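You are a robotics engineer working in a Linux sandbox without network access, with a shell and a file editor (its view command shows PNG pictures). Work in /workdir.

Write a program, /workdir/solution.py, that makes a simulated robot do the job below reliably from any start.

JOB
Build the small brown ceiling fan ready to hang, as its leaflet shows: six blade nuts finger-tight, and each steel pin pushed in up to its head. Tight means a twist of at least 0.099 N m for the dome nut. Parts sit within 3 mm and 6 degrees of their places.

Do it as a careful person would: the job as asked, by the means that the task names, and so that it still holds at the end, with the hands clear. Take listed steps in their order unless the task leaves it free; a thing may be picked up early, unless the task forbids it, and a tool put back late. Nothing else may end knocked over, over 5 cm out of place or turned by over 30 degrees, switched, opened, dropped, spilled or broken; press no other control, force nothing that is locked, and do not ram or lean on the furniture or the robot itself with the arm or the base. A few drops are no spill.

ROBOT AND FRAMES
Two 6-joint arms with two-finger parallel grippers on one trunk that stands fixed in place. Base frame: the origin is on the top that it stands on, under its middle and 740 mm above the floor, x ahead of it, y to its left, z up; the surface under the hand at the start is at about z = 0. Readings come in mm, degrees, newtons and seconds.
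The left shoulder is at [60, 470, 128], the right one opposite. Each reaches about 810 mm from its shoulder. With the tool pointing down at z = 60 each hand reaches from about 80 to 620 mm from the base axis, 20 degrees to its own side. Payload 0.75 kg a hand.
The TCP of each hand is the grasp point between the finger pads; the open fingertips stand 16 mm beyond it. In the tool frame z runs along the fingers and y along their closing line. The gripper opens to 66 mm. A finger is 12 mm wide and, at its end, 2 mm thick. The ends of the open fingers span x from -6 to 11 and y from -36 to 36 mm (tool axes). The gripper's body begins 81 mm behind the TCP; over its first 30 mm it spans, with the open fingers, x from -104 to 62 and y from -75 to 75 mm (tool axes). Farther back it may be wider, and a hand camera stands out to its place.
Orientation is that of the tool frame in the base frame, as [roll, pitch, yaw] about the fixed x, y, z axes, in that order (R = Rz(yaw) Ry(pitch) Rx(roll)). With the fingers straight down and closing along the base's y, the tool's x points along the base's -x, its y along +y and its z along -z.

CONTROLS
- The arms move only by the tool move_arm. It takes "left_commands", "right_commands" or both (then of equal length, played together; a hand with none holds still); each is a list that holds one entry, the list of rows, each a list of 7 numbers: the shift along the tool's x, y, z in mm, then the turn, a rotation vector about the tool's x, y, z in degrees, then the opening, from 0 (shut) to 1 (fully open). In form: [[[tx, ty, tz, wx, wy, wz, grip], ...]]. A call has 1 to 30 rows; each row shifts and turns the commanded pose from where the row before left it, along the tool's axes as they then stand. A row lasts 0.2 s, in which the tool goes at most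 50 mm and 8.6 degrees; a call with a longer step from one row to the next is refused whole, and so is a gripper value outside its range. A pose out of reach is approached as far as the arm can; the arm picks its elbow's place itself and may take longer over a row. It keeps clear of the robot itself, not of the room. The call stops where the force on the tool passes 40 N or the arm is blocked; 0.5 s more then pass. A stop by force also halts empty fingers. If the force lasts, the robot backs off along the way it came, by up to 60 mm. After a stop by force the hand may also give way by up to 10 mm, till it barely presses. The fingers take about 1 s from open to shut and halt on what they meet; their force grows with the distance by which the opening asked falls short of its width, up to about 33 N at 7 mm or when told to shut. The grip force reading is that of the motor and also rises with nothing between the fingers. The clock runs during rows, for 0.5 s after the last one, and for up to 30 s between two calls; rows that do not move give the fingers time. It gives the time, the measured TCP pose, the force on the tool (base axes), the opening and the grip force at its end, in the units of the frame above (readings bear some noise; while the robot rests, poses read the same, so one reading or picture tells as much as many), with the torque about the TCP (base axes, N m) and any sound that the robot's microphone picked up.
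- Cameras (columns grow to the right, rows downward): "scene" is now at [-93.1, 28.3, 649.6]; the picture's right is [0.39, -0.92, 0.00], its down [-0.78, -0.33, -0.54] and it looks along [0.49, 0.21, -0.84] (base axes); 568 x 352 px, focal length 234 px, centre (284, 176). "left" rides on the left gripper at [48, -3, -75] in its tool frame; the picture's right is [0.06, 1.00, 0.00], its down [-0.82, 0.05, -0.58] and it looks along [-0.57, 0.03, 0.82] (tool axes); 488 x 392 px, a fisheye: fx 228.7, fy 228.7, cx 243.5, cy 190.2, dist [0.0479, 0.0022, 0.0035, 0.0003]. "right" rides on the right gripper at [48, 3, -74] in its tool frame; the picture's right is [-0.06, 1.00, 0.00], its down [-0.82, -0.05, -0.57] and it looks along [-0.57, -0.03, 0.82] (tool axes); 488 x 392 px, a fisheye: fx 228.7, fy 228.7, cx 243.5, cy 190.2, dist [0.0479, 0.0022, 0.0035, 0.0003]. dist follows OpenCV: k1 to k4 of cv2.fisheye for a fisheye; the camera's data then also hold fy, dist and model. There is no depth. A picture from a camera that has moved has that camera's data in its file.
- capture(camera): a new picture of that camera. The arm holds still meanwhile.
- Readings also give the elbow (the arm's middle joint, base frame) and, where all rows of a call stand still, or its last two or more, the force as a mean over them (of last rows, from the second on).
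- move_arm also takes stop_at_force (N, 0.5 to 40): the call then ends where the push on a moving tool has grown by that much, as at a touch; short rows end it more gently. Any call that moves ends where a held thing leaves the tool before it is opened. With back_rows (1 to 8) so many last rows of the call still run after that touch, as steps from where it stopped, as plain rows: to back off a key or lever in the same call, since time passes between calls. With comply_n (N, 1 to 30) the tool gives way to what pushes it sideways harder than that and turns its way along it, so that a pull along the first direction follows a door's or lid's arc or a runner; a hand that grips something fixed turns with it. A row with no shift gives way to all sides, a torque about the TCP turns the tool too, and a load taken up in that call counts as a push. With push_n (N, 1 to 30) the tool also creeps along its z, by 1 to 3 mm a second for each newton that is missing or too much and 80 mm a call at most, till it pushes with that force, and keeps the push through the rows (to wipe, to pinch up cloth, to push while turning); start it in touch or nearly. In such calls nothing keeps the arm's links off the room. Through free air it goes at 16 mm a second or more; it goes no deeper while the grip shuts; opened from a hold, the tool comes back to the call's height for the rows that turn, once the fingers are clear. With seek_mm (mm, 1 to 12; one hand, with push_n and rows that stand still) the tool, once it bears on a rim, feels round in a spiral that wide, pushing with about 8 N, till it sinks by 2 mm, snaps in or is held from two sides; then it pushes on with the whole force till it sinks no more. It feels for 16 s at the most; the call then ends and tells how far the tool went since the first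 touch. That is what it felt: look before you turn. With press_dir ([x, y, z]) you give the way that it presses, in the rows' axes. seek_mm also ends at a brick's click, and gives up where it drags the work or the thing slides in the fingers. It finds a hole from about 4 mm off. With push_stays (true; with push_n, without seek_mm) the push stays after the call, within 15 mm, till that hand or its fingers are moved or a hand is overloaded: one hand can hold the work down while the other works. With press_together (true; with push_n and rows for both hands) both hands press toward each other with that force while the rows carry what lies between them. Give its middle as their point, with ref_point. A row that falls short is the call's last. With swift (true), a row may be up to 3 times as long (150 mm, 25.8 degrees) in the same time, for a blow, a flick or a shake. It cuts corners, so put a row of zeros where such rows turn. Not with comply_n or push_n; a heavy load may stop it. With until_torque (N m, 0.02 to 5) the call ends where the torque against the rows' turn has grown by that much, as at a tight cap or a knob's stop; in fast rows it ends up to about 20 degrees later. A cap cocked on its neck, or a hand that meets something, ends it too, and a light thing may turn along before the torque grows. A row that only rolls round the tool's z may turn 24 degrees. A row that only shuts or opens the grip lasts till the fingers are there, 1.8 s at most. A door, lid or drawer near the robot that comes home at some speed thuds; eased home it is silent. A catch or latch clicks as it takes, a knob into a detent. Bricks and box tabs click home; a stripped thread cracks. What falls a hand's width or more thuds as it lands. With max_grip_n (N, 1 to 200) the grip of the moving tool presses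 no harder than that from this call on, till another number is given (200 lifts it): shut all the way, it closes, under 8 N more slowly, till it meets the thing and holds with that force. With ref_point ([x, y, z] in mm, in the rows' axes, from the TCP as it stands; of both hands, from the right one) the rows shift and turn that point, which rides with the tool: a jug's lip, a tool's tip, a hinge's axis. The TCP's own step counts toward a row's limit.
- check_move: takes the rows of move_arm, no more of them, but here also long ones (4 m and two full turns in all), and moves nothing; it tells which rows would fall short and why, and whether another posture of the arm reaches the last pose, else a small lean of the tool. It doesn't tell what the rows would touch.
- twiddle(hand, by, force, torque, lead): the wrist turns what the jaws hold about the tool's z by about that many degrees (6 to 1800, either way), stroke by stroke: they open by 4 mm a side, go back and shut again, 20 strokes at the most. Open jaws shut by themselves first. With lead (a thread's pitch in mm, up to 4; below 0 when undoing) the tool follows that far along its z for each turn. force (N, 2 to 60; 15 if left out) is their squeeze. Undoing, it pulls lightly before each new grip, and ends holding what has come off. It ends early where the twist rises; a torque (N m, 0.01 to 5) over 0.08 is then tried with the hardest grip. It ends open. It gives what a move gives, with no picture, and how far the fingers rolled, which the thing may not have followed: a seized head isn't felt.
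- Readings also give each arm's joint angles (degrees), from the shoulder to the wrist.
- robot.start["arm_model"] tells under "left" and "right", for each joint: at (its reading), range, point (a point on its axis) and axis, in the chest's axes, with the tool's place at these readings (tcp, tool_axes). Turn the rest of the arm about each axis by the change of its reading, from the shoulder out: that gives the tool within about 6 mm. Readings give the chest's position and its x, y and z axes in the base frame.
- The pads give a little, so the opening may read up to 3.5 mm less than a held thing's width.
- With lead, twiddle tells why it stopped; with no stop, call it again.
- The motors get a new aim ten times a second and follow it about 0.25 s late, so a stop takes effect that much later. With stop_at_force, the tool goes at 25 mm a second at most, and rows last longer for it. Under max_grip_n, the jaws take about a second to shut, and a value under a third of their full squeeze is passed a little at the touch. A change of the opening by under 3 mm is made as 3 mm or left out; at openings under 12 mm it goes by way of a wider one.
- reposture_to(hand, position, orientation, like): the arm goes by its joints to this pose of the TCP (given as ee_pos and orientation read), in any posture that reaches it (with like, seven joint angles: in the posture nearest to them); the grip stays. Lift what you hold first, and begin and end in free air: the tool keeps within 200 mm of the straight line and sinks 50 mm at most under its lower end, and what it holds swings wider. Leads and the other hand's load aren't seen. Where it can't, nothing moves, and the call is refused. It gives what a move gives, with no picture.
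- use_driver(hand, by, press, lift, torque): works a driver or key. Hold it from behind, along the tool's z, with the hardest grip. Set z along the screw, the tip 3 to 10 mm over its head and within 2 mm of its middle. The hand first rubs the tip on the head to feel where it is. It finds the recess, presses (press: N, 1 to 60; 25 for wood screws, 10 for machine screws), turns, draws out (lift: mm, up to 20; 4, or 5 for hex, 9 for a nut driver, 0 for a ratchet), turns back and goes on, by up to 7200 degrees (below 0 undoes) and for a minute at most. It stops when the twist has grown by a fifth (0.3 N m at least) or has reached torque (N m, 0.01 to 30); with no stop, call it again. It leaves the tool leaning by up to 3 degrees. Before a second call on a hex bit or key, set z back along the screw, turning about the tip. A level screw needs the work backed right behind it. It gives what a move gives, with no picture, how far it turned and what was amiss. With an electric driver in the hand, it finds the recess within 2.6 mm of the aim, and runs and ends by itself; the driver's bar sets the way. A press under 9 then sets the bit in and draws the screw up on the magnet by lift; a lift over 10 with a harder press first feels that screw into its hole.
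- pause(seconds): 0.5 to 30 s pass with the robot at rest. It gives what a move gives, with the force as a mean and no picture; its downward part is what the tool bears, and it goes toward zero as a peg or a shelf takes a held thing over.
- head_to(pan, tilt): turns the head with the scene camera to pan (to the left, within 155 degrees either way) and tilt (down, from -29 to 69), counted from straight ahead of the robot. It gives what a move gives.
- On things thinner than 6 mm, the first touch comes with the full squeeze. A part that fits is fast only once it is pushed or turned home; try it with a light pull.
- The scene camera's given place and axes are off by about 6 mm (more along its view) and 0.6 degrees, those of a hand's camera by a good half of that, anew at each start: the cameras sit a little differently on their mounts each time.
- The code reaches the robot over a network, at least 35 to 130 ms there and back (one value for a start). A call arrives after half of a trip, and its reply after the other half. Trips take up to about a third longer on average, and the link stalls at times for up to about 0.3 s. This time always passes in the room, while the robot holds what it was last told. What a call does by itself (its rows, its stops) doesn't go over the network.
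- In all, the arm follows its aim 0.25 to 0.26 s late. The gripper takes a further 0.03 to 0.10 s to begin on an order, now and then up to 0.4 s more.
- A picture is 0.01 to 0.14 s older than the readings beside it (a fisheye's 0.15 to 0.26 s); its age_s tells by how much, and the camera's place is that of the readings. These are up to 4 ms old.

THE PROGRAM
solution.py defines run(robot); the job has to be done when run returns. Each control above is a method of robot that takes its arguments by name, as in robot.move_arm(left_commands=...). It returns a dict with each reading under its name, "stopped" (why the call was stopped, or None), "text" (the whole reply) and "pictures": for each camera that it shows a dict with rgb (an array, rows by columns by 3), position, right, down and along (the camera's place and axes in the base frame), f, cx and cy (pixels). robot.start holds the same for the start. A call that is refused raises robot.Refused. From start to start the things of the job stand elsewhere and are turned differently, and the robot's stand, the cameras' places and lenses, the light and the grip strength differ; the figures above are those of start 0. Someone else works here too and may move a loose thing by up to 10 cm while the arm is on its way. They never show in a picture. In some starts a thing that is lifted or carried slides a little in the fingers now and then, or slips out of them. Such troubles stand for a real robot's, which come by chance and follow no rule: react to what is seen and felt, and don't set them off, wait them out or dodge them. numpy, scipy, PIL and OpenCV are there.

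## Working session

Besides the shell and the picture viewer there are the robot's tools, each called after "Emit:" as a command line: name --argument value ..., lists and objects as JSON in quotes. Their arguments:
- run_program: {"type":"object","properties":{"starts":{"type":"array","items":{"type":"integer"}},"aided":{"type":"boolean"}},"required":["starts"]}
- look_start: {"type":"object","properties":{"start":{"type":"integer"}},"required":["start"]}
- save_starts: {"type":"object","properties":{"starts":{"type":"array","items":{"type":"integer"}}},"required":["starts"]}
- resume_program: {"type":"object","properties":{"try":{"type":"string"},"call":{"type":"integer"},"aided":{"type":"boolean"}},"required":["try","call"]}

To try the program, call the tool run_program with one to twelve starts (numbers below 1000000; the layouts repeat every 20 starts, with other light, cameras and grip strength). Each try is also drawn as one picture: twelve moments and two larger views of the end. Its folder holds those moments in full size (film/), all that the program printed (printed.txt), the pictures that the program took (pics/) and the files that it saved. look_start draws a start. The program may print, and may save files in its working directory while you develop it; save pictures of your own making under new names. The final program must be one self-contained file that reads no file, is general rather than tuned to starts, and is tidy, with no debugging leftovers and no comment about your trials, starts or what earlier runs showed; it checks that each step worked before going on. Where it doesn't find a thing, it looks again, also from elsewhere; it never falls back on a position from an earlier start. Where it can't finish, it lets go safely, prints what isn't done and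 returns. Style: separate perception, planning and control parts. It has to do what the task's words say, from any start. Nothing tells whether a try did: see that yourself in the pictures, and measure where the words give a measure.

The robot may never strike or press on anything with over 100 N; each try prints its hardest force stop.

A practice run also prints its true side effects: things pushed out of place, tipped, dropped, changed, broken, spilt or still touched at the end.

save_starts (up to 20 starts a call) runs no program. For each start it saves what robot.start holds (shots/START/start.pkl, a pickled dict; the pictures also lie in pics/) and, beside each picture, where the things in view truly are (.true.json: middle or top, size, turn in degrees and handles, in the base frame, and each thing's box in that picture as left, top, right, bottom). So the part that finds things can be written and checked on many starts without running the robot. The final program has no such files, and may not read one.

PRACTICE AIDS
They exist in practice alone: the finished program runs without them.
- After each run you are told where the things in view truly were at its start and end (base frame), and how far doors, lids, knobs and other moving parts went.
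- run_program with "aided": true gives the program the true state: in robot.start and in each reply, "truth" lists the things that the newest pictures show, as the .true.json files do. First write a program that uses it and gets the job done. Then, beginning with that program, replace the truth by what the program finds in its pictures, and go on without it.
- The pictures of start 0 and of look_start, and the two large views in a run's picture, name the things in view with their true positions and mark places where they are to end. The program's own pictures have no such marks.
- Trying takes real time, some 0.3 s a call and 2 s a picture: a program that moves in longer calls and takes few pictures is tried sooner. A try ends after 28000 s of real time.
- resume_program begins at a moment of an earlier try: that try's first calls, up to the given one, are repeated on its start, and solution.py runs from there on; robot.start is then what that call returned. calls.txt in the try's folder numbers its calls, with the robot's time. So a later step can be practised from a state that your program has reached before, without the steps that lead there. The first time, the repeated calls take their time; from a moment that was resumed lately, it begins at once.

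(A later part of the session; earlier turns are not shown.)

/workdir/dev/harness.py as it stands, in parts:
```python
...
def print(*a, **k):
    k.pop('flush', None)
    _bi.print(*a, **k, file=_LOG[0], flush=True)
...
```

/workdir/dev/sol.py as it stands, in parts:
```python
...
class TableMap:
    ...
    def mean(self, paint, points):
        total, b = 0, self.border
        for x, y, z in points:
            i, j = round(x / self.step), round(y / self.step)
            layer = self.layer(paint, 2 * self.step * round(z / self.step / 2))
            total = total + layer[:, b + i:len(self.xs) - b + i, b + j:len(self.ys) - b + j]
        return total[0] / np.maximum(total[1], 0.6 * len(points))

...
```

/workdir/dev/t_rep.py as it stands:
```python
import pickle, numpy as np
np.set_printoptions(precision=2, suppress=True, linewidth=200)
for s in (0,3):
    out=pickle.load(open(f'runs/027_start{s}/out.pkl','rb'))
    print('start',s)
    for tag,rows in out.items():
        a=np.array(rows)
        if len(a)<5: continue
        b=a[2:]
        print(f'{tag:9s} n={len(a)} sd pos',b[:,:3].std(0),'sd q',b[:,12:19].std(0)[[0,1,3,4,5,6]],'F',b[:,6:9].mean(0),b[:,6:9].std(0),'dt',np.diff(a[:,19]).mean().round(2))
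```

```bash
cd /workdir; export OPENBLAS_NUM_THREADS=1; cat >> dev/t_rep.py <<'EOF'
    print()
    for tag,rows in out.items():
        a=np.array(rows)
        print(f'{tag:9s}', a[2:,:6].mean(0) if len(a)>3 else a[-1,:6], a[2:,12:19].mean(0)[[0,1,3,4,5,6]] if len(a)>3 else '')
    print('last n4stop-', np.array(out['n4stop-'])[-1,:6])
    print(np.array(out['rep1'])[:,:6]); print(np.array(out['rep0'])[:,:6])
    print(np.diff(np.array(out['creep'])[:,:3],axis=0).T)
EOF
python dev/t_rep.py | tail -n +21 | head -75
```

```text
go        [388.1 271.7 316.7 178.8  23.7 179.7] 
zero      [387.56 271.93 316.75 178.84  23.76 179.7 ] [ 39.2   -6.27  83.39 -15.64  84.9   38.  ]
tiny      [387.04 272.47 317.35 178.93  23.94 179.7 ] [ 39.2   -6.49  83.58 -15.7   84.78  38.  ]
n1r0+     [384.51 278.93 309.83 178.92  23.84 179.68] [ 38.56  -7.91  86.53 -15.43  83.18  37.76]
n1r0-     [384.96 274.6  319.6  179.42  24.24 179.77] [ 39.05  -7.33  84.14 -15.43  84.46  37.82]
n1r2+     [384.43 279.23 309.23 179.    23.8  179.61] [ 38.45  -8.01  86.75 -15.29  83.01  37.65]
n1r2-     [385.16 274.61 319.7  179.51  24.2  179.73] [ 38.98  -7.32  84.08 -15.3   84.45  37.71]
n4r0+     [384.57 278.9  309.47 179.    23.8  179.58] [ 38.47  -7.93  86.62 -15.3   83.07  37.65]
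n4r0-     [385.39 274.77 319.59 179.5   24.2  179.75] [ 38.9   -7.32  84.08 -15.3   84.4   37.7 ]
n4r1+     [384.42 278.96 309.3  179.    23.8  179.6 ] [ 38.47  -7.96  86.68 -15.3   83.02  37.63]
n4r1-     [385.33 274.73 319.64 179.5   24.2  179.73] [ 38.93  -7.32  84.08 -15.3   84.42  37.72]
n4r4+     [384.48 279.34 309.29 179.    23.8  179.6 ] [ 38.42  -7.99  86.71 -15.3   83.03  37.62]
n4r4-     [385.47 274.67 319.78 179.5   24.2  179.73] [ 38.93  -7.26  84.01 -15.3   84.46  37.68]
n16r1+    [384.33 278.96 309.08 179.    23.8  179.58] [ 38.47  -7.99  86.75 -15.3   83.    37.66]
n16r1-    [385.23 274.69 319.69 179.51  24.2  179.77] [ 38.94  -7.3   84.07 -15.3   84.42  37.71]
n4stop+   [384.57 279.07 309.48 179.01  23.79 179.58] [ 38.45  -7.94  86.64 -15.3   83.05  37.6 ]
n4stop-   [385.33 274.78 319.74 179.5   24.2  179.74] [ 38.91  -7.31  84.04 -15.3   84.45  37.68]
rep1      [381.26 279.49 305.43 178.5   22.9  179.29] [ 38.65  -8.02  87.26 -15.1   83.48  37.6 ]
rep0      [384.98 275.93 313.3  179.    23.4  179.65] [ 38.73  -7.14  84.89 -15.1   84.36  37.7 ]
creep     [383.81 280.77 303.72 178.62  23.03 179.42] [ 38.17  -7.92  87.53 -15.02  82.9   37.39]
last n4stop- [385.7 274.5 319.8 179.5  24.2 179.8]
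[[381.4 279.6 305.6 178.5  22.9 179.3]
 [381.3 279.8 305.8 178.5  22.9 179.4]
 [381.1 279.6 305.  178.5  22.9 179.3]
 [381.1 279.8 305.5 178.5  22.9 179.3]
 [381.2 279.  305.6 178.5  22.9 179.3]
 [381.3 279.  305.  178.5  22.9 179.2]
 [381.  279.6 305.1 178.5  22.9 179.3]
 [381.4 279.8 305.8 178.5  22.9 179.3]
 [381.1 279.2 305.3 178.5  22.9 179.3]
 [381.3 279.5 306.  178.5  22.9 179.3]
 [381.6 279.6 305.5 178.5  22.9 179.3]
 [381.5 279.8 305.5 178.5  22.9 179.3]]
[[385.  276.  313.  179.   23.4 179.7]
 [385.2 275.5 313.2 179.   23.4 179.6]
 [384.9 275.9 313.3 179.   23.4 179.6]
 [384.9 275.9 313.4 179.   23.4 179.6]
 [384.9 276.  313.4 179.   23.4 179.7]
 [384.7 275.7 313.5 179.   23.4 179.6]
 [385.2 276.1 313.1 179.   23.4 179.7]
 [384.8 275.5 312.8 179.   23.4 179.6]
 [385.  275.8 313.4 179.   23.4 179.6]
 [385.  276.2 313.9 179.   23.4 179.7]
 [385.1 276.3 313.1 179.   23.4 179.7]
 [385.3 275.9 313.1 179.   23.4 179.7]]
[[ 0.   0.   0.   0.   0.  -0.1 -0.2  0.  -0.1 -0.1  0.6 -0.1 -0.2 -1.1 -0.1  0.1  0.  -0.4 -0.1  0.3 -0.1  0.  -0.1  0.2 -0.5 -0.1  0.   0.2 -0.5 -0.7  0.1 -0.1  0.  -0.7  0.2 -0.1 -0.2 -0.1 -0.2]
 [-0.1  0.   0.   0.   0.  -0.3  0.3  0.   0.2  0.3  0.7  0.2  0.2  1.2  0.2  0.2  0.1  0.3  0.   0.2  1.4  0.4  0.1  0.3  0.5  0.4  0.1  1.   0.4  0.5  0.8  0.1  0.5  0.5  0.2  0.5  0.6  0.5  0. ]
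 [ 0.1  0.  -0.1 -0.1 -0.1 -1.5 -1.6  0.  -0.9 -1.  -1.  -0.4 -0.9 -0.6  0.1 -1.1  0.  -0.5 -0.1 -1.   0.4 -0.4 -0.1 -1.  -0.6 -0.8 -0.1 -0.6  0.4 -0.6 -0.2  0.  -0.4 -0.3 -0.8 -0.3 -0.2 -0.7 -0.8]]
start 3
zero      n=12 sd pos [0.17 0.14 0.1 ] sd q [0.   0.07 0.06 0.   0.   0.  ] F [ 1.98 -2.01  1.64] [0.56 0.58 0.76] dt 1.4
tiny      n=12 sd pos [0.11 0.11 0.14] sd q [0.   0.05 0.   0.   0.   0.  ] F [ 0.89 -1.14  0.63] [0.59 0.42 0.56] dt 1.4
n1r0+     n=14 sd pos [0.36 0.72 0.57] sd q [0.13 0.09 0.13 0.   0.11 0.1 ] F [ 2.83 -3.57  3.23] [0.52 0.36 0.33] dt 1.6
n1r0-     n=14 sd pos [0.8  0.73 0.53] sd q [0.13 0.11 0.15 0.   0.13 0.09] F [-2.02  2.67 -3.4 ] [0.31 0.5  0.39] dt 1.6
n1r2+     n=14 sd pos [0.64 0.5  0.88] sd q [0.1  0.14 0.24 0.   0.15 0.04] F [ 2.89 -3.6   3.41] [0.42 0.35 0.56] dt 2.4
n1r2-     n=14 sd pos [0.47 0.7  0.79] sd q [0.12 0.14 0.28 0.   0.17 0.07] F [-1.99  3.16 -3.56] [0.57 0.6  0.48] dt 2.4
n4r0+     n=14 sd pos [0.54 0.57 0.42] sd q [0.13 0.07 0.12 0.   0.11 0.11] F [ 3.07 -3.48  3.43] [0.44 0.52 0.36] dt 2.8
n4r0-     n=14 sd pos [0.6  0.43 0.42] sd q [0.09 0.11 0.19 0.   0.07 0.1 ] F [-2.12  2.64 -3.26] [0.53 0.44 0.58] dt 2.8
n4r1+     n=14 sd pos [0.52 0.55 0.5 ] sd q [0.1  0.11 0.21 0.   0.12 0.05] F [ 2.73 -3.64  3.29] [0.37 0.55 0.45] dt 3.2
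n4r1-     n=14 sd pos [0.44 0.43 0.61] sd q [0.06 0.09 0.22 0.   0.14 0.06] F [-2.03  2.83 -3.65] [0.49 0.4  0.5 ] dt 3.2
n4r4+     n=14 sd pos [0.78 0.59 0.35] sd q [0.1  0.13 0.15 0.   0.06 0.1 ] F [ 2.92 -3.43  2.97] [0.48 0.54 0.41] dt 4.4
n4r4-     n=14 sd pos [0.53 0.55 0.56] sd q [0.11 0.12 0.19 0.   0.12 0.08] F [-2.08  2.52 -3.17] [0.44 0.61 0.41] dt 4.39
n16r1+    n=14 sd pos [0.39 0.49 0.38] sd q [0.1  0.07 0.11 0.   0.08 0.08] F [ 2.99 -3.29  3.23] [0.38 0.6  0.44] dt 8.0
n16r1-    n=14 sd pos [0.52 0.52 0.39] sd q [0.09 0.12 0.17 0.   0.09 0.05] F [-2.15  2.64 -3.68] [0.45 0.46 0.45] dt 8.0
n4stop+   n=14 sd pos [0.68 0.66 0.45] sd q [0.11 0.13 0.19 0.03 0.08 0.1 ] F [ 2.92 -3.61  3.32] [0.47 0.35 0.32] dt 3.2
n4stop-   n=14 sd pos [0.55 0.53 0.52] sd q [0.09 0.11 0.2  0.03 0.1  0.08] F [-2.16  2.93 -3.67] [0.33 0.53 0.41] dt 3.2
rep1      n=12 sd pos [0.17 0.19 0.22] sd q [0.04 0.07 0.09 0.05 0.05 0.  ] F [ 2.77 -3.29  3.18] [0.45 0.44 0.49] dt 1.74
rep0      n=12 sd pos [0.14 0.14 0.22] sd q [0.04 0.05 0.05 0.05 0.03 0.  ] F [-2.07  2.61 -3.44] [0.53 0.36 0.64] dt 1.74
creep     n=40 sd pos [1.31 4.1  5.26] sd q [0.38 0.93 1.94 0.09 0.97 0.1 ] F [ 2.42 -3.07  2.98] [0.88 1.1  0.79] dt 0.8

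go        [344.8 257.6 344.8 178.8  24.  179.4] 
zero      [344.72 258.16 344.31 178.87  24.04 179.4 ] [ 46.6   -9.22  81.18 -17.8   91.6   43.1 ]
tiny      [344.22 258.77 344.74 178.96  24.17 179.4 ] [ 46.6   -9.44  81.3  -17.9   91.5   43.1 ]
n1r0+     [342.21 264.31 336.12 178.8   24.11 179.45] [ 46.18 -10.87  84.5  -17.8   89.88  43.28]
n1r0-     [343.03 260.5  344.97 179.3   24.41 179.68] [ 46.51 -10.07  82.   -17.8   91.12  43.28]
```

```bash
cd /workdir; cat src/g_grasps.py; cat dev/harness.py; cat dev/x_split.py
```

```text
# ======================================================================================
# Planning: how to hold a part so that it can be taken at one place and left at another
# ======================================================================================

APPROACH = 45.0
SQUEEZE = {NUT: 10, REEL: 15}


class Grasp:
    """A way to hold a part whose width between the pads is known.

    The tool has a yaw and a lean in the part's frame, and the point lies depth beyond its TCP and pad along its x.
    A grasp that does not mount is good for moving the part on the table only.
    """

    def __init__(self, point, yaw, lean, depth, width, cost, mounts=True, pad=4.0, slack=12.0):
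        self.point, self.T = point, pose(point, pointing(yaw, lean)) @ shift(-pad, 0, -depth)
        self.width, self.opening, self.cost, self.mounts = width, width + slack, cost, mounts


def tips_over(height, lean):
    """The height of the fingertips' middle when their lower corner is at that height."""
    return height + 5.2 * abs(np.sin(np.radians(lean)))


def both_ways(*leans):
    return [sign * lean for lean in leans for sign in (1, -1)]


GRASPS = {
    BLADE: [Grasp((50, 0, tips_over(3, lean)), yaw, lean, 16, 21, abs(lean) / 30 + yaw / 180, yaw == 0, slack=16)
            for yaw in (0, 180) for lean in [0] + both_ways(10, 20, 30)],
    NUT: [Grasp((0, 0, 1.8), 0, 0, 16, 13, 0, pad=0)]
    + [Grasp((0, 0, tips_over(1.2, lean)), 0, lean, 14.5, 14.2, 0.3 + abs(lean) / 100, False, slack=7)
       for lean in (10, 20, 25, 30, 35, 42, 49, 55, -20, -35)],
    ROD: [Grasp((0, 0, 170), 90, lean, 6, 20, abs(lean - 12) / 40) for lean in (0, 12, 24)],
    PIN: [Grasp((1.5, 0, -5), 0, lean, 16, 12.5, cost, slack=10) for lean, cost in ((120, 0), (126, 0), (133, 1))],
    BELL: [Grasp((0, 0, 60.5), 0, lean, 9, 34, abs(lean - 60) / 40 if lean > 0 else 0.8)
           for lean in (52, 60, 68, -48, -56)]
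    + [Grasp((0, 0, tips_over(54, lean)), 0, lean, 16, 34, 0.3, False) for lean in (0, 25)],
    RING: [Grasp((0, 0, 8), 0, lean, 13, 36, abs(lean - 54) / 40) for lean in (44, 50, 54, 57)]
    + [Grasp((0, 0, tips_over(1.5, lean)), 0, lean, 16, 36, 0.3, False) for lean in (0, 25, -25)],
    CUP: [Grasp((8 * np.sign(lean), side * 42, 44), 0, lean, 16, 4, abs(lean - 45) / 40 if lean > 0 else 0.8, slack=12)
          for side in (-1, 1) for lean in (35, 45, 55, -40)]
    + [Grasp((0, 42, 41), 0, 0, 16, 4, 0.3, False, slack=12)],
    SHACKLE: [Grasp((0, 0, 50), 0, lean, 9, 28, abs(lean - 35) / 40, abs(lean) > 15)
              for lean in (0, 25, 35, 45, 55, -25, -40)],
    REEL: [Grasp((0, 0, 0), 0, lean, 11, 30, abs(lean - 55) / 80) for lean in (45, 55, 65, -46, -60)],
}


class Place:
    """A pose at which a part is taken or left; turns about its z by the period do as well (0: by any angle).

    The way leads out of a fit, in the room's axes. A part that lies free has none.
    """

    def __init__(self, T, period, way=None):
        self.T, self.period, self.way = T, period, way


class Stance:
    """A grasp at a place: the poses of part and tool, the way out for the two, and the way back for the hand alone."""

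    def __init__(self, grasp, T, way, back, cost):
        self.grasp, self.T, self.tool, self.way, self.back, self.cost = grasp, T, T @ grasp.T, way, back, cost


def reachable_stances(planner, kind, place, grasp, near):
    points, margins = hand_skin(grasp.opening)
    step = 5 if kind is NUT and not grasp.mounts else place.period or 15
    for flip, angle in itertools.product((0, 180) if kind is REEL else (0,), np.arange(0, 360, step)):
        T = place.T @ turn(x=flip) @ turn(z=angle)
        tool = T @ grasp.T
        roll = abs(angle_between(tool[:3, 1], EZ) - 90)
        if tool[2, 2] > 0 or place.way is None and roll > 8 or (apply(tool, points)[:, 2] - margins).min() < -1.5:
            continue
        up, rear = APPROACH * EZ, -APPROACH * tool[:3, 2]
        ways = [(up, rear), (up, up), (3 * EZ + rear, rear)] if place.way is None else [(place.way, rear)]
        for rank, (way, back) in enumerate(ways[:1 if tool[2, 2] < -0.999 else 3]):
            postures = [planner.posture(moved(tool, step)) for step in (0 * way, way, back)]
            if all(q is not None for q in postures):
                cost = np.mean([planner.strain(q) for q in postures]) * 2 + planner.length(postures[0], near) / 1500
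                yield Stance(grasp, T, way, back, cost + roll / 30 + 0.3 * rank)


def best_stance(planner, kind, places, grasp, obstacles, near):
    """The cheapest stance with a free way for the open hand and for the loaded one, or None."""
    best, load = None, apply(inv(grasp.T), kind.skin)
    options = [s for place in places for s in reachable_stances(planner, kind, place, grasp, near)]
    for s in sorted(options, key=lambda s: s.cost):
        if best and s.cost >= best.cost:
            break
        away = moved(s.tool, s.way)
        gap = planner.least_gap([s.tool, moved(s.tool, s.back)], obstacles, grasp.opening)
        if gap >= 0:
            gap = min(gap, planner.least_gap([s.tool, away], obstacles, grasp.width))
        loaded = [blend(s.tool, away, 0.2), away] if places[0].way is None and kind is not ROD else [away]
        if gap >= 0 and planner.least_gap(loaded, obstacles, grasp.width, load) >= 0:
            s.cost += 2 * ramp(gap, 8, 0) ** 2
            best = s if best is None or s.cost < best.cost else best
    return best


def plan_transfer(planner, kind, start, ends, obstacles, near):
    """The stances in which to take a part and to leave it at one of the ends, or None."""
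    best, least = None, np.inf
    for grasp in sorted(GRASPS[kind], key=lambda g: g.cost):
        if grasp.cost + 0.5 < least and (grasp.mounts or ends[0].way is None):
            first = best_stance(planner, kind, [start], grasp, obstacles, near)
            last = first and best_stance(planner, kind, ends, grasp, obstacles, planner.posture(first.tool))
            if last and grasp.cost + first.cost + last.cost < least:
                best, least = (first, last), grasp.cost + first.cost + last.cost
    return best


def can_take(planner, thing, obstacles, near):
    place = Place(thing.T, thing.kind.period)
    return any(best_stance(planner, thing.kind, [place], grasp, obstacles, near) for grasp in GRASPS[thing.kind])


def free_spots(kind, lumps, near, area=(90, 560, -160, 515), cell=5.0):
    """Places at which a part may be laid down, the roomiest first."""
    low = np.array(area[::2])
    grid = np.ones(((np.array(area[1::2]) - low) / cell).astype(int)[::-1], np.uint8)
    grid[[0, -1]] = grid[:, [0, -1]] = 0
    for lump, T in lumps:
        if apply(T, lump.corners)[:, 2].min() < 130:
            blank(grid, (apply(T, lump.corners)[:, :2] - low) / cell, 1)
    clearance = cell * cv2.distanceTransform(grid, cv2.DIST_L2, 5)
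    rest = next((T for T, _, holder in RESTS[kind] if not holder), None)
    if rest is None:
        return
    points = brick(np.arange(area[0], area[1], 10), np.arange(area[2], area[3], 10), [0])
    period = kind.period if kind.period > 60 or tilt_of(rest) > 45 else 0
    yaws, scores = (0, -25, 25, -50, 50, -90, 90) if period else (0,), []
    for yaw in yaws:
        outline = thinned(apply(turn(z=yaw) @ rest, kind.skin)[:, :2], 12)
        gaps = lookup(clearance, (points[:, None, :2] + outline - low) / cell).min(1)
        score = np.minimum(gaps, 60) - np.linalg.norm(points[:, :2] - near[:2], axis=1) / 25 - abs(yaw) / 10
        scores.append(np.where(gaps > 10, score, -np.inf))
    scores = np.array(scores)
    while np.isfinite(scores.max()):
        i, k = np.unravel_index(scores.argmax(), scores.shape)
        yield Place(pose(points[k]) @ turn(z=yaws[i]) @ rest, period)
        scores[i, np.linalg.norm(points - points[k], axis=1) < 35] = -np.inf


class Joint:
    """How a part goes onto its host. The seat, the way out of it and the peek are in the host's frame.

    The two begin to hold each other at that depth along the way, with the tip of the part leading. At the peek the
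    camera sees both. The play is the covariance of the seated part's pose, and the side, a yaw and a lean of the
    tool, is the one from which the result is best checked.
    """

    def __init__(self, kind, host, seat, period, depth, peek, play, way=EZ, tip=0.0, side=None):
        self.kind, self.host, self.seat, self.period, self.depth = kind, host, seat, period, depth
        self.peek, self.play, self.way, self.tip, self.side = np.array(peek, float), play, way, tip * EZ, side

    def place(self, host, reach=None):
        """Where the part is carried to, with the way to the height of the peek, or by that reach."""
        short = self.depth - 4 if self.kind is NUT else 0
        return Place(host.T @ moved(self.seat, short * self.way), self.period,
                     (reach or self.peek @ self.way - short) * host.T[:3, :3] @ self.way)


def blade_joint(seat):
    play = spread([0.6, 0.6, 0.6, 1, 5, 1], shift(x=14), np.eye(4))
    return Joint(BLADE, MOTOR, seat, 360, STUD_TOP - DECK, seat[:3, :3] @ (-28, 0, 30), play)


def nut_joint(seat, side):
    seat = seat @ shift(0, side * STUD_SIDE, PLATE)
    return Joint(NUT, MOTOR, seat, 0, STUD_TOP - DECK - PLATE, 34 * EZ, spread([0.3, 0.3, 0.5, 1, 1, 20]))


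def socket_joint(kind, host, z, side):
    play = spread([0.3, 0.3, 0.2, 0.6, 0.6, 3], shift(z=14), np.eye(4))
    return Joint(kind, host, shift(z=z), 180, 28, 44 * EZ, play, side=side)


def sleeve_joint(kind, z, bore=0.0):
    play = spread([0.7, 0.7, 0.3, 1, 1, 0.1])
    return Joint(kind, ROD, shift(z=z), 0, ROD_LENGTH - z - bore, (ROD_LENGTH - z + 16) * EZ, play, tip=bore)


def pin_joint(host, z):
    play = spread([0.3, 0.3, 0.5, 1.5, 1.5, 0.1])
    return Joint(PIN, host, shift(0, 14, z) @ turn(x=90), 0, PIN_LENGTH, (0, 52, -5), play, EY, PIN_LENGTH, (0, 45))


BLADE_JOINTS = [(blade_joint(seat), [nut_joint(seat, side) for side in (-1, 1)]) for seat in stud_pairs()]
HANGER_JOINTS = [
    socket_joint(ROD, MOTOR, COLLAR, (-90, 45)), pin_joint(ROD, ROD_HOLES[0]),
    sleeve_joint(BELL, -13, 49), sleeve_joint(RING, 53), sleeve_joint(CUP, 65),
    socket_joint(SHACKLE, ROD, ROD_HOLES[1] - SHACKLE_HOLES[0], (-90, 45)), pin_joint(SHACKLE, SHACKLE_HOLES[0]),
    Joint(REEL, SHACKLE, shift(z=SHACKLE_HOLES[1]) @ turn(x=90), 0, 26, 42 * EZ, spread([0.4, 0.4, 0.7, 1, 1, 0.1])),
    pin_joint(SHACKLE, SHACKLE_HOLES[1])]


# ---------------- development harness (not part of the final program) ----------------
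import pickle as _pk, time as _tm, os as _os, traceback as _tb
np.set_printoptions(precision=2, suppress=True, linewidth=200)
_G = globals()
import builtins as _bi
_LOG = [None]
def print(*a, **k):
    k.pop('flush', None)
    _bi.print(*a, **k, file=_LOG[0], flush=True)
JOINTS = [j for joint, nuts in BLADE_JOINTS for j in (joint, *nuts)] + HANGER_JOINTS
class _P(_pk.Pickler):
    def persistent_id(s, o):
        if isinstance(o, Kind): return ('g', [k for k, v in _G.items() if v is o][0])
        if isinstance(o, type) and _G.get(o.__name__) is o and o.__module__ == Kind.__module__: return ('g', o.__name__)
        if isinstance(o, (Recorder, Replayer)): return ('robot', 0)
        if isinstance(o, Joint): return ('joint', JOINTS.index(o))
    def reducer_override(s, o):
        if not isinstance(o, type) and type(o).__module__ == Kind.__module__ and _G.get(type(o).__name__) is type(o):
            d = dict(o.__dict__)
            return object.__new__, (type(o),), d
        return NotImplemented
def _load(f, robot):
    class U(_pk.Unpickler):
        def persistent_load(s, p):
            if p[0] == 'lump': return [v for k, v in RESTS.items() if k.name == p[1]][0][p[2]][2][0]
            if p[0] == 'joint': return JOINTS[p[1]]
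            return robot if p[0] == 'robot' else _G[p[1]]
    return U(open(f, 'rb')).load()
def _strip(r):
    r = dict(r)
    if r.get('pictures'): r['pictures'] = {c: {k: v for k, v in p.items() if k != 'rgb'} for c, p in r['pictures'].items()}
    return r
class Recorder:
    live = True
    def __init__(s, robot, n=0):
        s.r, s.start, s.Refused, s.n, s.log, s.wall = robot, robot.start, robot.Refused, n, {}, {}
        s.log['start'] = robot.start; s.truth = robot.start.get('truth'); s.t = 0
    def __getattr__(s, name):
        def call(**k):
            t = _tm.time()
            try: r = getattr(s.r, name)(**k)
            except s.Refused as e:
                print('REFUSED', name, e); raise
            s.n += 1; s.log[s.n] = (name, k, _strip(r)); s.wall[name] = s.wall.get(name, 0) + _tm.time() - t
            s.truth = r.get('truth', s.truth); s.t = r.get('t', s.t)
            extra = [l for l in r.get('text', '').split('\n') if not l.startswith(('t:', 'left_', 'right_', 'chest', 'head pan', 'truth', 'left joints allow', 'right joints allow'))]
            if extra and name != 'capture': print('   #%d %s:' % (s.n, name), ' | '.join(extra)[:600])
            return r
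        return call
    def save(s): _pk.dump(s.log, open('log.pkl', 'wb'))
class Replayer:
    live = False
    class Refused(Exception): pass
    def __init__(s, folder, n=0):
        s.f, s.n, s.log = folder, n, _pk.load(open(folder + '/log.pkl', 'rb')); s.start = s.log['start']; s.truth = None; s.t = 0; s.wall = {}
    def reply(s, n):
        r = dict(s.log[n][2])
        if r.get('pictures'):
            import glob
            caps = [k for k in s.log if k != 'start' and s.log[k][2].get('pictures')]
            files = [f for f in sorted(glob.glob(s.f + '/pics/*.png'), key=lambda f: int(f.split('/')[-1].split('_')[0])) if '/000_' not in f]
            f = files[len(files) - len(caps) + caps.index(n)]
            r['pictures'] = {c: {**p, 'rgb': cv2.imread(f)[..., ::-1].copy()} for c, p in r['pictures'].items()}
        return r
    def __getattr__(s, name):
        def call(**k):
            if s.n + 1 not in s.log or s.log[s.n + 1][0] != name: raise EOFError('replay diverges at %d: %s' % (s.n + 1, name))
            s.n += 1; r = s.reply(s.n); s.truth = r.get('truth', s.truth); s.t = r.get('t', s.t)
            return r
        return call
    def save(s): pass
def checkpoint(job, name):
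    R = job.robot
    print('== %s  call %d  t %.0f  cpu %.0f  wall' % (name, R.n, R.t, _tm.process_time()), {k: round(v) for k, v in R.wall.items()}, flush=True)
    if R.live: _P(open('ck_%03d.pkl' % R.n, 'wb')).dump(job); R.save()
    _sheets(R)
_fit0, _SHOTS, _ROBOT, TRACE = fit, [], [None], [True]
def fit(mesh, guesses, views, blockers=None, keep=2):
    import sys
    r = _fit0(mesh, guesses, views, blockers, keep)
    who = sys._getframe(1).f_code.co_name
    if who == 'fit_near_or_far': who = sys._getframe(2).f_code.co_name + ('+far' if keep == 3 else '')
    if TRACE[0] and len(views) == 1 and hasattr(views[0], 'shot') and who not in ('detect', 'sight_landmark'):
        v, n = views[0], _ROBOT[0].n if _ROBOT[0] else 0
        g = guesses[0][0]; tool = v.T @ inv(_MOUNT[0]); p = tool @ shift(0, 0, 12)
        d = difference(p, r.T @ inv(g) @ p)
        text = '%s s%.2f n%d c%.2f' % (who, r.support, r.count, r.contrast)
        print('   #%d %s  moved(tool axes) %s' % (n, text, d))
        if not _SHOTS or _SHOTS[-1][0] is not v.rgb: _SHOTS.append([v.rgb, n, [], []])
        o = Outline(v, mesh, r.T, np.zeros((0, 3, 3)) if blockers is None else blockers, 1500)
        _SHOTS[-1][2].append(v.project(apply(r.T, o.local))); _SHOTS[-1][3].append(text)
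    return r
_MOUNT = [pose((48, -3, -75), Rotation.from_matrix(np.array([[0.06, 1, 0], [-0.82, 0.05, -0.58], [-0.57, 0.03, 0.82]]).T).as_matrix())]
def _sheets(R, out='.'):
    while _SHOTS:
        part = _SHOTS[:12]; del _SHOTS[:12]; M = np.zeros((520 * -(-len(part) // 4), 2000, 3), np.uint8)
        for k, (rgb, n, pts, texts) in enumerate(part):
            s = 1.9; A = np.array([[-s, 0, 250 + s * 243], [0, -s, 260 + s * 125]])
            im = cv2.warpAffine(rgb[..., ::-1].copy(), A, (500, 520), flags=cv2.INTER_CUBIC)
            for j, (P, t) in enumerate(zip(pts, texts)):
                col = [(0, 255, 0), (255, 255, 0), (255, 0, 255), (0, 0, 255)][j % 4]
                for p in P @ A[:, :2].T + A[:, 2]: cv2.circle(im, tuple(p.round().astype(int)), 0, col, -1)
                cv2.putText(im, '#%d %s' % (n, t), (3, 14 + 15 * j), 0, .45, col)
            M[k // 4 * 520:k // 4 * 520 + 520, k % 4 * 500:k % 4 * 500 + 500] = im
        cv2.imwrite('%s/dbg_%03d.jpg' % (out, part[0][1]), M, [1, 92])
def truth(job, name=None, low=-99):
    T = job.robot.truth or []
    for t in T:
        if (name is None or name in t['name']) and (t['centre'][2] > low): print('     truth', t['name'], t['centre'], 'yaw', t['yaw'], 'tilt', t['tilt'])
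def state(arm, text=''):
    r = arm.reply; s = arm.side
    print('   @%d %s tool %s width %.1f gripF %.1f F %s Tq %s lag %s' % (_ROBOT[0].n, text, arm.tool[:3, 3], arm.width, r[s + '_grip_force'], r[s + '_wrist_force'], r[s + '_torque'], arm.aim - arm.q))
_settle0 = Arm.settle
def _settle(self, *a, **k):
    n = _ROBOT[0].n if _ROBOT[0] else 0; r = _settle0(self, *a, **k)
    if _ROBOT[0]: print('   settle %d calls -> %.2f' % (_ROBOT[0].n - n, r))
    return r
Arm.settle = _settle
_follow0, _FOL = Arm.follow, []
def _follow(self, path, rest=1, touching=False, **k):
    q0 = self.q.copy(); r = _follow0(self, path, rest, touching, **k)
    if not touching and rest and self.robot.live:
        h = self.hold; _FOL.append((self.side, q0, np.array(path), self.q.copy(), self._sent.copy(), h and h.thing.kind.name, h and h.T.copy()))
    return r
_send0 = Arm.send
def _send(self, *a, **k):
    r = _send0(self, *a, **k); self._sent = self.aim.copy(); return r
Arm.follow, Arm.send = _follow, _send
RESUME = None
def run(robot):
    R = _ROBOT[0] = Recorder(robot, RESUME[1] if RESUME else 0); _LOG[0] = open('log.txt', 'w')
    try:
        job = None
        if RESUME: job = _load('/workdir/runs/%s/ck_%03d.pkl' % RESUME, R); job.__class__ = Assembly
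        experiment(R, job)
    except Exception: print(_tb.format_exc()); _bi.print(_tb.format_exc()[-300:])
    finally: _sheets(R); R.save(); _pk.dump(_FOL, open('follow.pkl', 'wb')); print('maxrss', __import__('resource').getrusage(0).ru_maxrss // 1024, 'calls', R.n, 't', R.t, 'cpu', round(_tm.process_time()), {k: round(v) for k, v in R.wall.items()})
_detect0 = detect
def detect(kind, *a, **k):
    r = _detect0(kind, *a, **k)
    if _LOG[0]: print('detect', kind.name, ' '.join('(%d,%d)m%.2f' % (*apply(f.T, kind.middle)[:2], f.merit) for f in r))
    return r

def _name(a):
    if isinstance(a, Joint): return '%s#%d' % (a.kind.name, JOINTS.index(a))
    if isinstance(a, Thing): return '%s(%d,%d,%d)' % (a.kind.name, *a.middle)
    if isinstance(a, Kind): return a.name
    if isinstance(a, Arm): return a.side
    if isinstance(a, Stance): return 'lean%d/h%d' % (angle_between(a.tool[:3, 2], -EZ), heading(-a.tool[:3, 0]))
    if isinstance(a, (bool, np.bool_)): return str(a)
    if isinstance(a, (int, float)): return '%.2f' % a
    if isinstance(a, np.ndarray) and a.ndim == 1: return str(a)
    if isinstance(a, tuple): return ' '.join(map(_name, a))
    return ''
def _trace(cls, name, after=None):
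    f0 = getattr(cls, name)
    def f(self, *a, **k):
        if not _LOG[0]: return f0(self, *a, **k)
        print('> %s %s  @%d' % (name, _name(a), _ROBOT[0].n))
        r = f0(self, *a, **k)
        if _name(r): print('< %s %s' % (name, _name(r)))
        if after: after(self, *a)
        return r
    setattr(cls, name, f)
def _after_mount(job, joint):
    truth(job, joint.kind.name.split()[-1], 60); checkpoint(job, 'done ' + _name(joint))
def _after_take(job, arm, thing, stance):
    state(arm, 'held'); print('     hold', difference(PADS, arm.hold.T @ stance.grasp.T @ PADS)); truth(job, thing.kind.name.split()[-1], thing.middle[2] - 15)
for _n in 'put align insert reseat inspect park search start_nut sight_nut run_down tighten driven_off check_blade withdraw find_holes call_right_arm'.split(): _trace(Assembly, _n)
_trace(Assembly, 'advance', lambda job, arm, *a: state(arm))
_trace(Assembly, 'take', _after_take); _trace(Assembly, 'mount', _after_mount); _trace(Assembly, 'screw_on', _after_mount)

def experiment(R, job):
    print(_os.getcwd())
    job = Assembly(R)
    persist = job.persist
    job.survey()
    checkpoint(job, 'surveyed')
    if int(_os.getcwd().split('start')[-1]) % 2 if 'start' in _os.getcwd() else job.room.loose(RING)[0].T[1, 3] < 306:
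        job.open_joints = []
        for joint in HANGER_JOINTS: job.persist(job.mount, joint, tries=3)
    else:
        job.fix_blade(*BLADE_JOINTS[0])
        job.persist(job.clear_for, BLADE_JOINTS[1][0], tries=3)
        job.persist(job.mount, BLADE_JOINTS[1][0], tries=3)
    job.finish()
```

```bash
cd /workdir; sed -n 1,200p src/b_parts.py; sed -n 1,75p src/i_survey.py; grep -n "^def \|^class \|    def " src/a_geometry.py src/c_vision.py src/e_scene.py src/f_planning.py | cut -d: -f3- | cut -c1-130
```

```text
# ======================================================================================
# The parts of the kit and the shape of the hand
# ======================================================================================

BROWN, STEEL, BRASS, BLACK, CREAM, SHADE = range(6)

DECK, STUD_TOP, STUD_RADIUS, STUD_SIDE = 72.0, 88.5, 68.48, 22.25
COLLAR, SPINDLE_TOP = 110.0, 138.0
PLATE, ROD_LENGTH, PIN_LENGTH = 6.4, 190.0, 38.0
ROD_HOLES, SHACKLE_HOLES = (15.0, 177.0), (15.0, 50.0)
SPINDLE_BORES, ROD_BORES = [(COLLAR + ROD_HOLES[0], 7.5)], list(zip(ROD_HOLES, (14, 10)))
FINGERTIP, FULL_OPENING = 16.0, 66.0


def drum(*levels, sides=16):
    """Corners of a convex turned lump, from (radius, height) pairs."""
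    a = np.arange(sides) * 2 * np.pi / sides
    return np.vstack([np.c_[r * np.cos(a), r * np.sin(a), z + 0 * a] for r, z in levels])


def brick(xs, ys, zs):
    return np.array([(x, y, z) for x in xs for y in ys for z in zs], float)


def mirrored(points):
    return np.array([(x, side * y, z) for x, y, z in points for side in (-1, 1)], float)


def cross_hole(height, barrel, paint=SHADE):
    return sum((hole(3.2, paint, barrel).at(shift(z=height) @ turn(x=a)) for a in (90, -90)), Mesh())


class Kind:
    """A kind of part: its looks, the convex lumps that it fills, its symmetry about z and how clearly it shows."""

    def __init__(self, name, paint, mesh, lumps, core, period=0, clarity=1.0):
        self.name, self.paint, self.mesh, self.period, self.clarity = name, paint, mesh, period, clarity
        self.lumps = [Lump(points) for points in lumps]
        self.core = np.array(core, float)
        self.skin = np.vstack([lump.skin for lump in self.lumps])
        self.middle = (self.skin.min(0) + self.skin.max(0)) / 2
        self.radius = np.linalg.norm(self.skin - self.middle, axis=1).max()


def stud_pairs():
    """Seats of the blades in the motor's frame."""
    return [turn(z=a) @ shift(STUD_RADIUS, 0, DECK) for a in (180, 300, 60)]


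def make_motor():
    mesh = lathe([(0, 30), (66, 30), (70, 58), (88, 64), (88, DECK), (50, DECK), (50, 86), (30, 95), (12, 98),
                  (12, COLLAR), (0, COLLAR)], BROWN, 48).keep(lambda p: p[:, 2] > 62)
    mesh += lathe([(0, COLLAR), (7.5, COLLAR), (7.5, SPINDLE_TOP - 1.7), (5.8, SPINDLE_TOP), (0, SPINDLE_TOP)],
                  STEEL, 24) + cross_hole(COLLAR + ROD_HOLES[0], 7.5)
    lumps = [drum((74.5, 0), (74.5, 62), sides=32), drum((88.3, 62), (88.3, DECK), sides=32),
             drum((50, DECK), (50, 86), (30, 95), (12, 98)), drum((12, 98), (12, COLLAR)),
             drum((7.5, COLLAR), (7.5, SPINDLE_TOP))]
    height = STUD_TOP - DECK
    stud = lathe([(0, 0), (3.75, 0), (3.75, height - 1), (2.75, height), (0, height)], STEEL, 12)
    for seat in stud_pairs():
        for y in (-STUD_SIDE, STUD_SIDE):
            mesh += stud.at(seat @ shift(y=y))
            lumps.append(apply(seat @ shift(y=y), drum((3.75, 0), (3.75, height), sides=8)))
    return Kind("motor", BROWN, mesh, lumps, drum((80, DECK), (55, 74), (25, 90), sides=9), 120)


def make_blade():
    plate = brick((-11.8, 14), (-33, 33), (0, PLATE))
    neck = mirrored([(12, 10.5, 0), (12, 10.5, 5), (25.5, 10.5, 16.5), (59, 10.5, 16.5), (104, 10.5, 6.6),
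                     (104, 10.5, 0)])
    rim = [(60, 30), (70, 36), (209, 40), (225, 34), (232, 12)]
    vane = mirrored([(x, y, z) for x, y in rim for z in (0, 1)] + [(62, 10, 5.5), (228, 10, 5.5)])
    mesh = hull(plate, BROWN) + hull(neck, BROWN) + hull(vane, BROWN)
    for side in (-1, 1):
        mesh += hole(4.1, SHADE).at(shift(0, side * STUD_SIDE, PLATE))
        mesh += mark([(x, 6 * side + y, 5.5) for x, y in ((125, -1.35), (212, -1.35), (212, 1.35), (125, 1.35))],
                     EZ, BRASS)
    core = mirrored([(0, 12, 4), (0, 29, 4), (25, 4, 9), (45, 4, 9)] + [(x, 26, 2) for x in range(75, 226, 30)])
    return Kind("blade", BROWN, mesh, [plate, neck, vane], core, 360)


def make_nut():
    dome = [(6.25 * np.cos(a), 8.75 + 6.25 * np.sin(a)) for a in np.linspace(0, np.pi / 2, 7)]
    mesh = lathe([(0, 0), (7.5, 0), (7.5, 8.7), (0, 8.7)], BRASS, 6) + lathe([(0, 8.7)] + dome, BRASS, 16)
    return Kind("nut", BRASS, mesh, [drum((7.5, 0), (7.5, 8.7), (3.5, 15), sides=8)],
                drum((3, 5), (2, 10), sides=3), 60)


def make_rod():
    mesh = lathe([(0, 0), (14, 0), (14, 36), (10, 36), (10, ROD_LENGTH - 1.5), (8.5, ROD_LENGTH), (0, ROD_LENGTH)],
                 BROWN) + cross_hole(ROD_HOLES[0], 14) + cross_hole(ROD_HOLES[1], 10, STEEL)
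    return Kind("rod", BROWN, mesh, [drum((14, 0), (14, 36)), drum((10, 36), (10, ROD_LENGTH))],
                [(0, 0, z) for z in range(10, 190, 17)], 180)


def make_pin():
    """The pin's origin is under its head, and z runs to its point."""
    mesh = lathe([(0, -9.5), (5.4, -9.5), (6.25, -8.65), (6.25, 0), (3, 0), (3, 34.7), (0.8, PIN_LENGTH),
                  (0, PIN_LENGTH)], STEEL, 16)
    lumps = [drum((6.25, -9.5), (6.25, 0), sides=8), drum((3, 0), (3, PIN_LENGTH), sides=6)]
    return Kind("pin", STEEL, mesh, lumps, [(0, 0, z) for z in (-7, -5, -3, 5, 13, 21, 29)])


def make_bell():
    mesh = lathe([(42, 0), (45, 0), (33, 43), (17, 52), (17, 66), (11, 66), (11, 49), (31, 41), (42, 0)], BROWN)
    return Kind("bell canopy", BROWN, mesh, [drum((45, 0), (33, 43), (17, 52)), drum((17, 52), (17, 66))],
                drum((36, 14), (29, 40), (15, 58), sides=6))


def make_ring():
    mesh = lathe([(11, 0), (18, 0), (18, 12), (11, 12), (11, 0)], CREAM).plain()
    face = mark(drum((18.05, 0), sides=32), EZ, CREAM) + mark(drum((11.03, 0), sides=32)[::-1], EZ, CREAM)
    mesh += face.at(shift(z=12)) + face.at(turn(x=180))
    return Kind("trim ring", CREAM, mesh, [drum((18, 0), (18, 12))], drum((14.5, 10), sides=8))


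def make_cup():
    mesh = lathe([(11, 0), (17, 0), (17, 12), (44, 38.6), (44, 54), (41, 54), (41, 39), (14.6, 13.6), (11, 13.6),
                  (11, 0)], BROWN)
    return Kind("cup canopy", BROWN, mesh, [drum((17, 0), (17, 12)), drum((17, 12), (44, 38.6), (44, 54))],
                drum((38, 48), (24, 26), sides=8))


def make_shackle():
    mesh = lathe([(0, 0), (14, 0), (14, 29.5), (0, 29.5)], STEEL) + cross_hole(SHACKLE_HOLES[0], 14)
    for side in (-1, 1):
        mesh += box((-12, 12), (10.5 * side, 14 * side), (29, 61), STEEL)
        slope = hull(mirrored([(side * x, 14, z) for x, z in ((0, 29), (14, 29), (14, 42), (0, 31))]), STEEL)
        mesh += slope.keep(lambda p: abs(p[:, 0]) > 1)
        for y in (-14, 10.5):
            mesh += hole(3.2, SHADE).at(shift(0, side * y, SHACKLE_HOLES[1]) @ turn(x=90 * side))
    lumps = [drum((14, 0), (14, 29)), brick((-14, 14), (-14, 14), (29, 42)), brick((-12, 12), (-14, 14), (42, 61))]
    return Kind("shackle", STEEL, mesh, lumps, drum((7, 34), (9, 46), (11, 58), sides=4), 180, 0.7)


def make_reel():
    half = [(4.3, 9.5), (13, 9.5), (15, 8.2), (15, 6), (11, 2.2)]
    profile = [(r, -z) for r, z in half] + half[::-1] + [(4.3, -9.5)]
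    return Kind("reel", BLACK, lathe(profile, BLACK, 24), [drum((15, -9.5), (15, 9.5))],
                drum((8, -4), (8, 4), sides=4))


MOTOR, BLADE, NUT, ROD, PIN = make_motor(), make_blade(), make_nut(), make_rod(), make_pin()
BELL, RING, CUP, SHACKLE, REEL = make_bell(), make_ring(), make_cup(), make_shackle(), make_reel()

KIT = {BLADE: 3, ROD: 1, BELL: 1, CUP: 1, RING: 1, REEL: 1, PIN: 3, NUT: 6, SHACKLE: 1}

# The ways in which each part may rest: its pose over the table, the turn that repeats it, and the lumps of its holder
RESTS = {kind: [(np.eye(4), kind.period, [])] for kind in (MOTOR, BLADE, BELL, CUP, RING, SHACKLE, NUT)}
RESTS[ROD] = [(shift(z=10), 180, [Lump(brick((-23, 23), (-23, 23), (0, 10))), Lump(drum((7, 10), (7, 38)))])]
RESTS[PIN] = [(shift(z=14.3) @ turn(x=90), 360, [Lump(brick((-22, 22), (-40, 11), (0, 8)))])]
RESTS[REEL] = [(shift(z=23) @ turn(x=90), 180, [Lump(brick((-19, 19), (-16, 16), (0, 13)))]), (shift(z=9.5), 0, [])]

# A finger's sections along the tool's z: z, x from and to, y from and to (beyond half the opening)
FINGER = np.array([(16, -1, 9.8, 0, 2), (0, -6.6, 12.5, 1.4, 9), (-38, -20, 20, 5, 27), (-53, -26, 29, 6.5, 35),
                   (-62, -24, 26, 2, 40), (-79, -20, 20, 0, 42)], float)
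FINGER_EDGES = np.array([(9.6, -0.15, 15.8), (-0.8, -0.15, 16), (-26, 6.7, -54.9), (18.3, 6.1, -38.2),
                         (21, 28.9, -45.2)])
HAND_BODY = [brick((-18, 18), (-76, 76), (-103, -79)), brick((18, 62), (-23, 23), (-100, -78)),
             brick((-106, -18), (-23, 23), (-138, -98)), drum((38, -103), (38, -200), sides=10)]


def finger_corners(width, side):
    return np.array([(x, side * (y + width / 2), z) for z, x0, x1, y0, y1 in FINGER
                     for x, y in ((x0, y0), (x1, y0), (x1, y1), (x0, y1))]).reshape(-1, 4, 3)


# ======================================================================================
# The job: first getting to know the table and the arms
# ======================================================================================

# Yaw, lean and distance of the views of a landmark; and places of the table, from the motor, with those of their views
ROUND_THE_MOTOR = ((-40, 0, 300), (80, 0, 260), (20, 30, 290), (0, 45, 300), (-60, 30, 230), (-100, 45, 290),
                   (-140, 15, 260), (-180, 0, 240))
FROM_THE_RIGHT = ((40, 0, 300), (-40, 15, 250), (40, 30, 260), (100, 30, 280), (140, 0, 220))
OVER_THE_TABLE = ((100, 40, 220, -160, 15), (90, -70, 230, -120, 15), (0, -260, 310, -80, 30), (-130, -130, 280, -80, 15),
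                  (130, -80, 240, -40, 15), (160, 50, 230, -20, 15), (150, 180, 230, -20, 15), (10, 150, 230, -20, 15),
                  (-110, 210, 260, -60, 0), (100, 270, 230, -100, 30), (40, 290, 260, 40, 30))
UNSEEN = [(Lump(brick((130, 560), (-500, 540), (0, 75)), 200), np.eye(4))]


def ranked(yaw, lean, yaws=range(-180, 180, 20), leans=(0, 15, 30, 45)):
    """Tool attitudes in the order of their nearness to the wanted one."""
    return sorted(itertools.product(yaws, leans), key=lambda a: abs(wrap(a[0] - yaw)) + 2.5 * abs(a[1] - lean))


class Workshop:
    """The two arms and what they know of the table."""

    def __init__(self, robot):
        self.robot = robot
        self.left, self.right = Arm(robot, "left"), Arm(robot, "right")
        self.room = Room([arm.chain.shoulder for arm in (self.left, self.right)])
        self.motor, self.glances, self.lost = None, 0, []

    def move(self, arm, q, extra=()):
        """Take an arm to a posture along a free route."""
        obstacles = self.room.obstacles([arm.hold and arm.hold.thing], extra)
        width = arm.width if arm.hold else max(arm.width, arm.grip * FULL_OPENING)
        arm.travel(arm.planner.route(arm.q, q, obstacles, width, arm.hold and arm.hold.skin))

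    def go_home(self, arm):
        if not arm.at_home:
            self.move(arm, arm.home)

    def look_at(self, arm, target, reach, attitudes, extra=()):
        """A picture of a place from the first attitude that can be had, or None."""
        obstacles = self.room.obstacles(extra=extra)
        for further in (0, 50, -50, 110):
            for q in arm.planner.vantages(target, reach + further, attitudes, obstacles, arm.width):
                self.move(arm, q, extra=extra)
                return arm.look()
        return None

    def find_fingers(self, arm):
        picture = self.robot.start["pictures"][arm.side]
        for _ in range(3):
            found = fit_fingers(picture, arm.calibration.given_mount, arm.tint)
            if found.support > 0.8:
                return arm.calibration.see_fingers(found)
            arm.open_to(FULL_OPENING)
            arm.line(arm.tool @ turn(z=25))
            picture = arm.look().shot[0]

    def sight_landmark(self, arm, view, kind):
        """Improve an arm's calibration by a picture of its landmark."""
        calibration, q = arm.calibration, view.shot[1]
        found = fit(kind.mesh, [(calibration.landmark(), 2 * calibration.doubt(q))], [view], keep=3)
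        if found.support > 0.55 and found.count > 120:
            calibration.see_landmark(q, view.T, found)

    def overview(self):
        """Find the motor and the boards behind the parts with the head's camera."""
        picture = self.robot.start["pictures"]["scene"]
        for pan in (10, 35, -15, None):
            view = View(picture, given_pose(picture))
            found = detect(MOTOR, [view], [], 1)
            if found:
                self.motor = Thing(MOTOR, level(found[0].T))
                self.motor.fitted = self.motor.firm = True
def unit(v):
def rot(vector):
def rotvec(R):
def pose(p=(0, 0, 0), R=None):
def shift(x=0.0, y=0.0, z=0.0):
def turn(x=0.0, y=0.0, z=0.0):
def inv(T):
def apply(T, points):
def moved(T, vector):
def nudged(T, step):
def difference(A, B):
def distance(A, B):
def angle_between(a, b):
def heading(v):
def wrap(angle, period=360.0):
def swing(a, b):
def blend(A, B, s):
def carried(T):
def spread(sigmas, frame=None, thing=None):
def tilt_of(T):
def ramp(x, low, high):
def pointing(yaw=0.0, lean=0.0):
class Mesh:
    def __init__(self, triangles=None, edges=None):
    def __add__(self, other):
    def at(self, T):
    def plain(self):
    def keep(self, test):
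    def solid(points, faces, paint):
def lathe(profile, paint, sides=32):
def hull(points, paint):
def box(xs, ys, zs, paint):
def mark(points, normals, paint):
def hole(radius, paint, barrel=None):
def thinned(points, spacing):
class Lump:
    def __init__(self, points, spacing=7.0):
def given_pose(picture):
def blurred(image, sigma):
def lookup(image, uv):
def blank(mask, uv, border):
class View:
    def __init__(self, picture, T, tint=None):
    def eye(self):
    def bend(self, angle):
    def project(self, points):
    def rays(self, uv):
    def on_level(self, uv, z=0.0):
    def pixels(self, uv):
    def shows(self, points):
    def mask_fingers(self, tool, width):
    def smooth(self):
    def colour(self):
    def table_colour(self):
    def paint(self, paint):
    def edges(self):
    def edges_within(self, reach):
def hidden(eye, points, triangles):
class Outline:
    def __init__(self, view, mesh, T, blockers, most=400):
    def __len__(self):
    def slopes(self, T):
    def contrast(self, uv, gap):
    def crossings(self, uv, reach):
class Fit:
    def __init__(self, T, C, information=None, support=0.0, count=0, score=0.0, contrast=0.0):
def outlines(views, mesh, T, blockers, most=400):
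def search(mesh, T, C, views, blockers, keep):
def refine(mesh, T, guess, C, views, blockers, widths):
def fit(mesh, guesses, views, blockers=None, keep=2):
class Thing:
    def __init__(self, kind, T):
    def middle(self):
def on_table(T, place, yaw, height=0.6, tilt=0.4):
def level(T):
def blockers_of(things):
def lumps_of(things):
def around(point, reach):
class TableMap:
    def __init__(self, views, lumps, area, step, border):
    def layer(self, paint, z):
    def mean(self, paint, points):
    def peaks(self, kind, rest, period, count):
def best_views(views, kind, T, blockers, count):
def turned(T, yaw, about=None):
def headings(kind, T, period, oblong, place):
def overlaps(kind, T, things):
def detect(kind, views, known, count, area=TABLE_AREA, fixtures=()):
def drilled(T, holes, views, yaws):
    def plainness(yaw):
def find_backdrop(view):
class Trouble(Exception):
class Obstacles:
    def __init__(self, placed):
    def gap(self, points, margins, limit=30.0, table=True):
    def gap_to(self, thing):
class Room:
    def __init__(self, shoulders):
    def loose(self, kind=None):
    def others(self, *things):
    def obstacles(self, without=(), extra=()):
def finger_skin():
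def hand_skin(width):
class Planner:
    def __init__(self, calibration):
    def posture(self, T):
    def strain(self, q):
    def gap(self, q, obstacles, width, load=None, table=True):
    def least_gap(self, poses, obstacles, width, load=None):
    def length(self, a, b):
    def route(self, start, goal, obstacles, width, load=None, margin=16.0):
        def free(a, b):
    def vantages(self, target, reach, attitudes, obstacles, width=FULL_OPENING, load=None):
def shortened(path, free):
```

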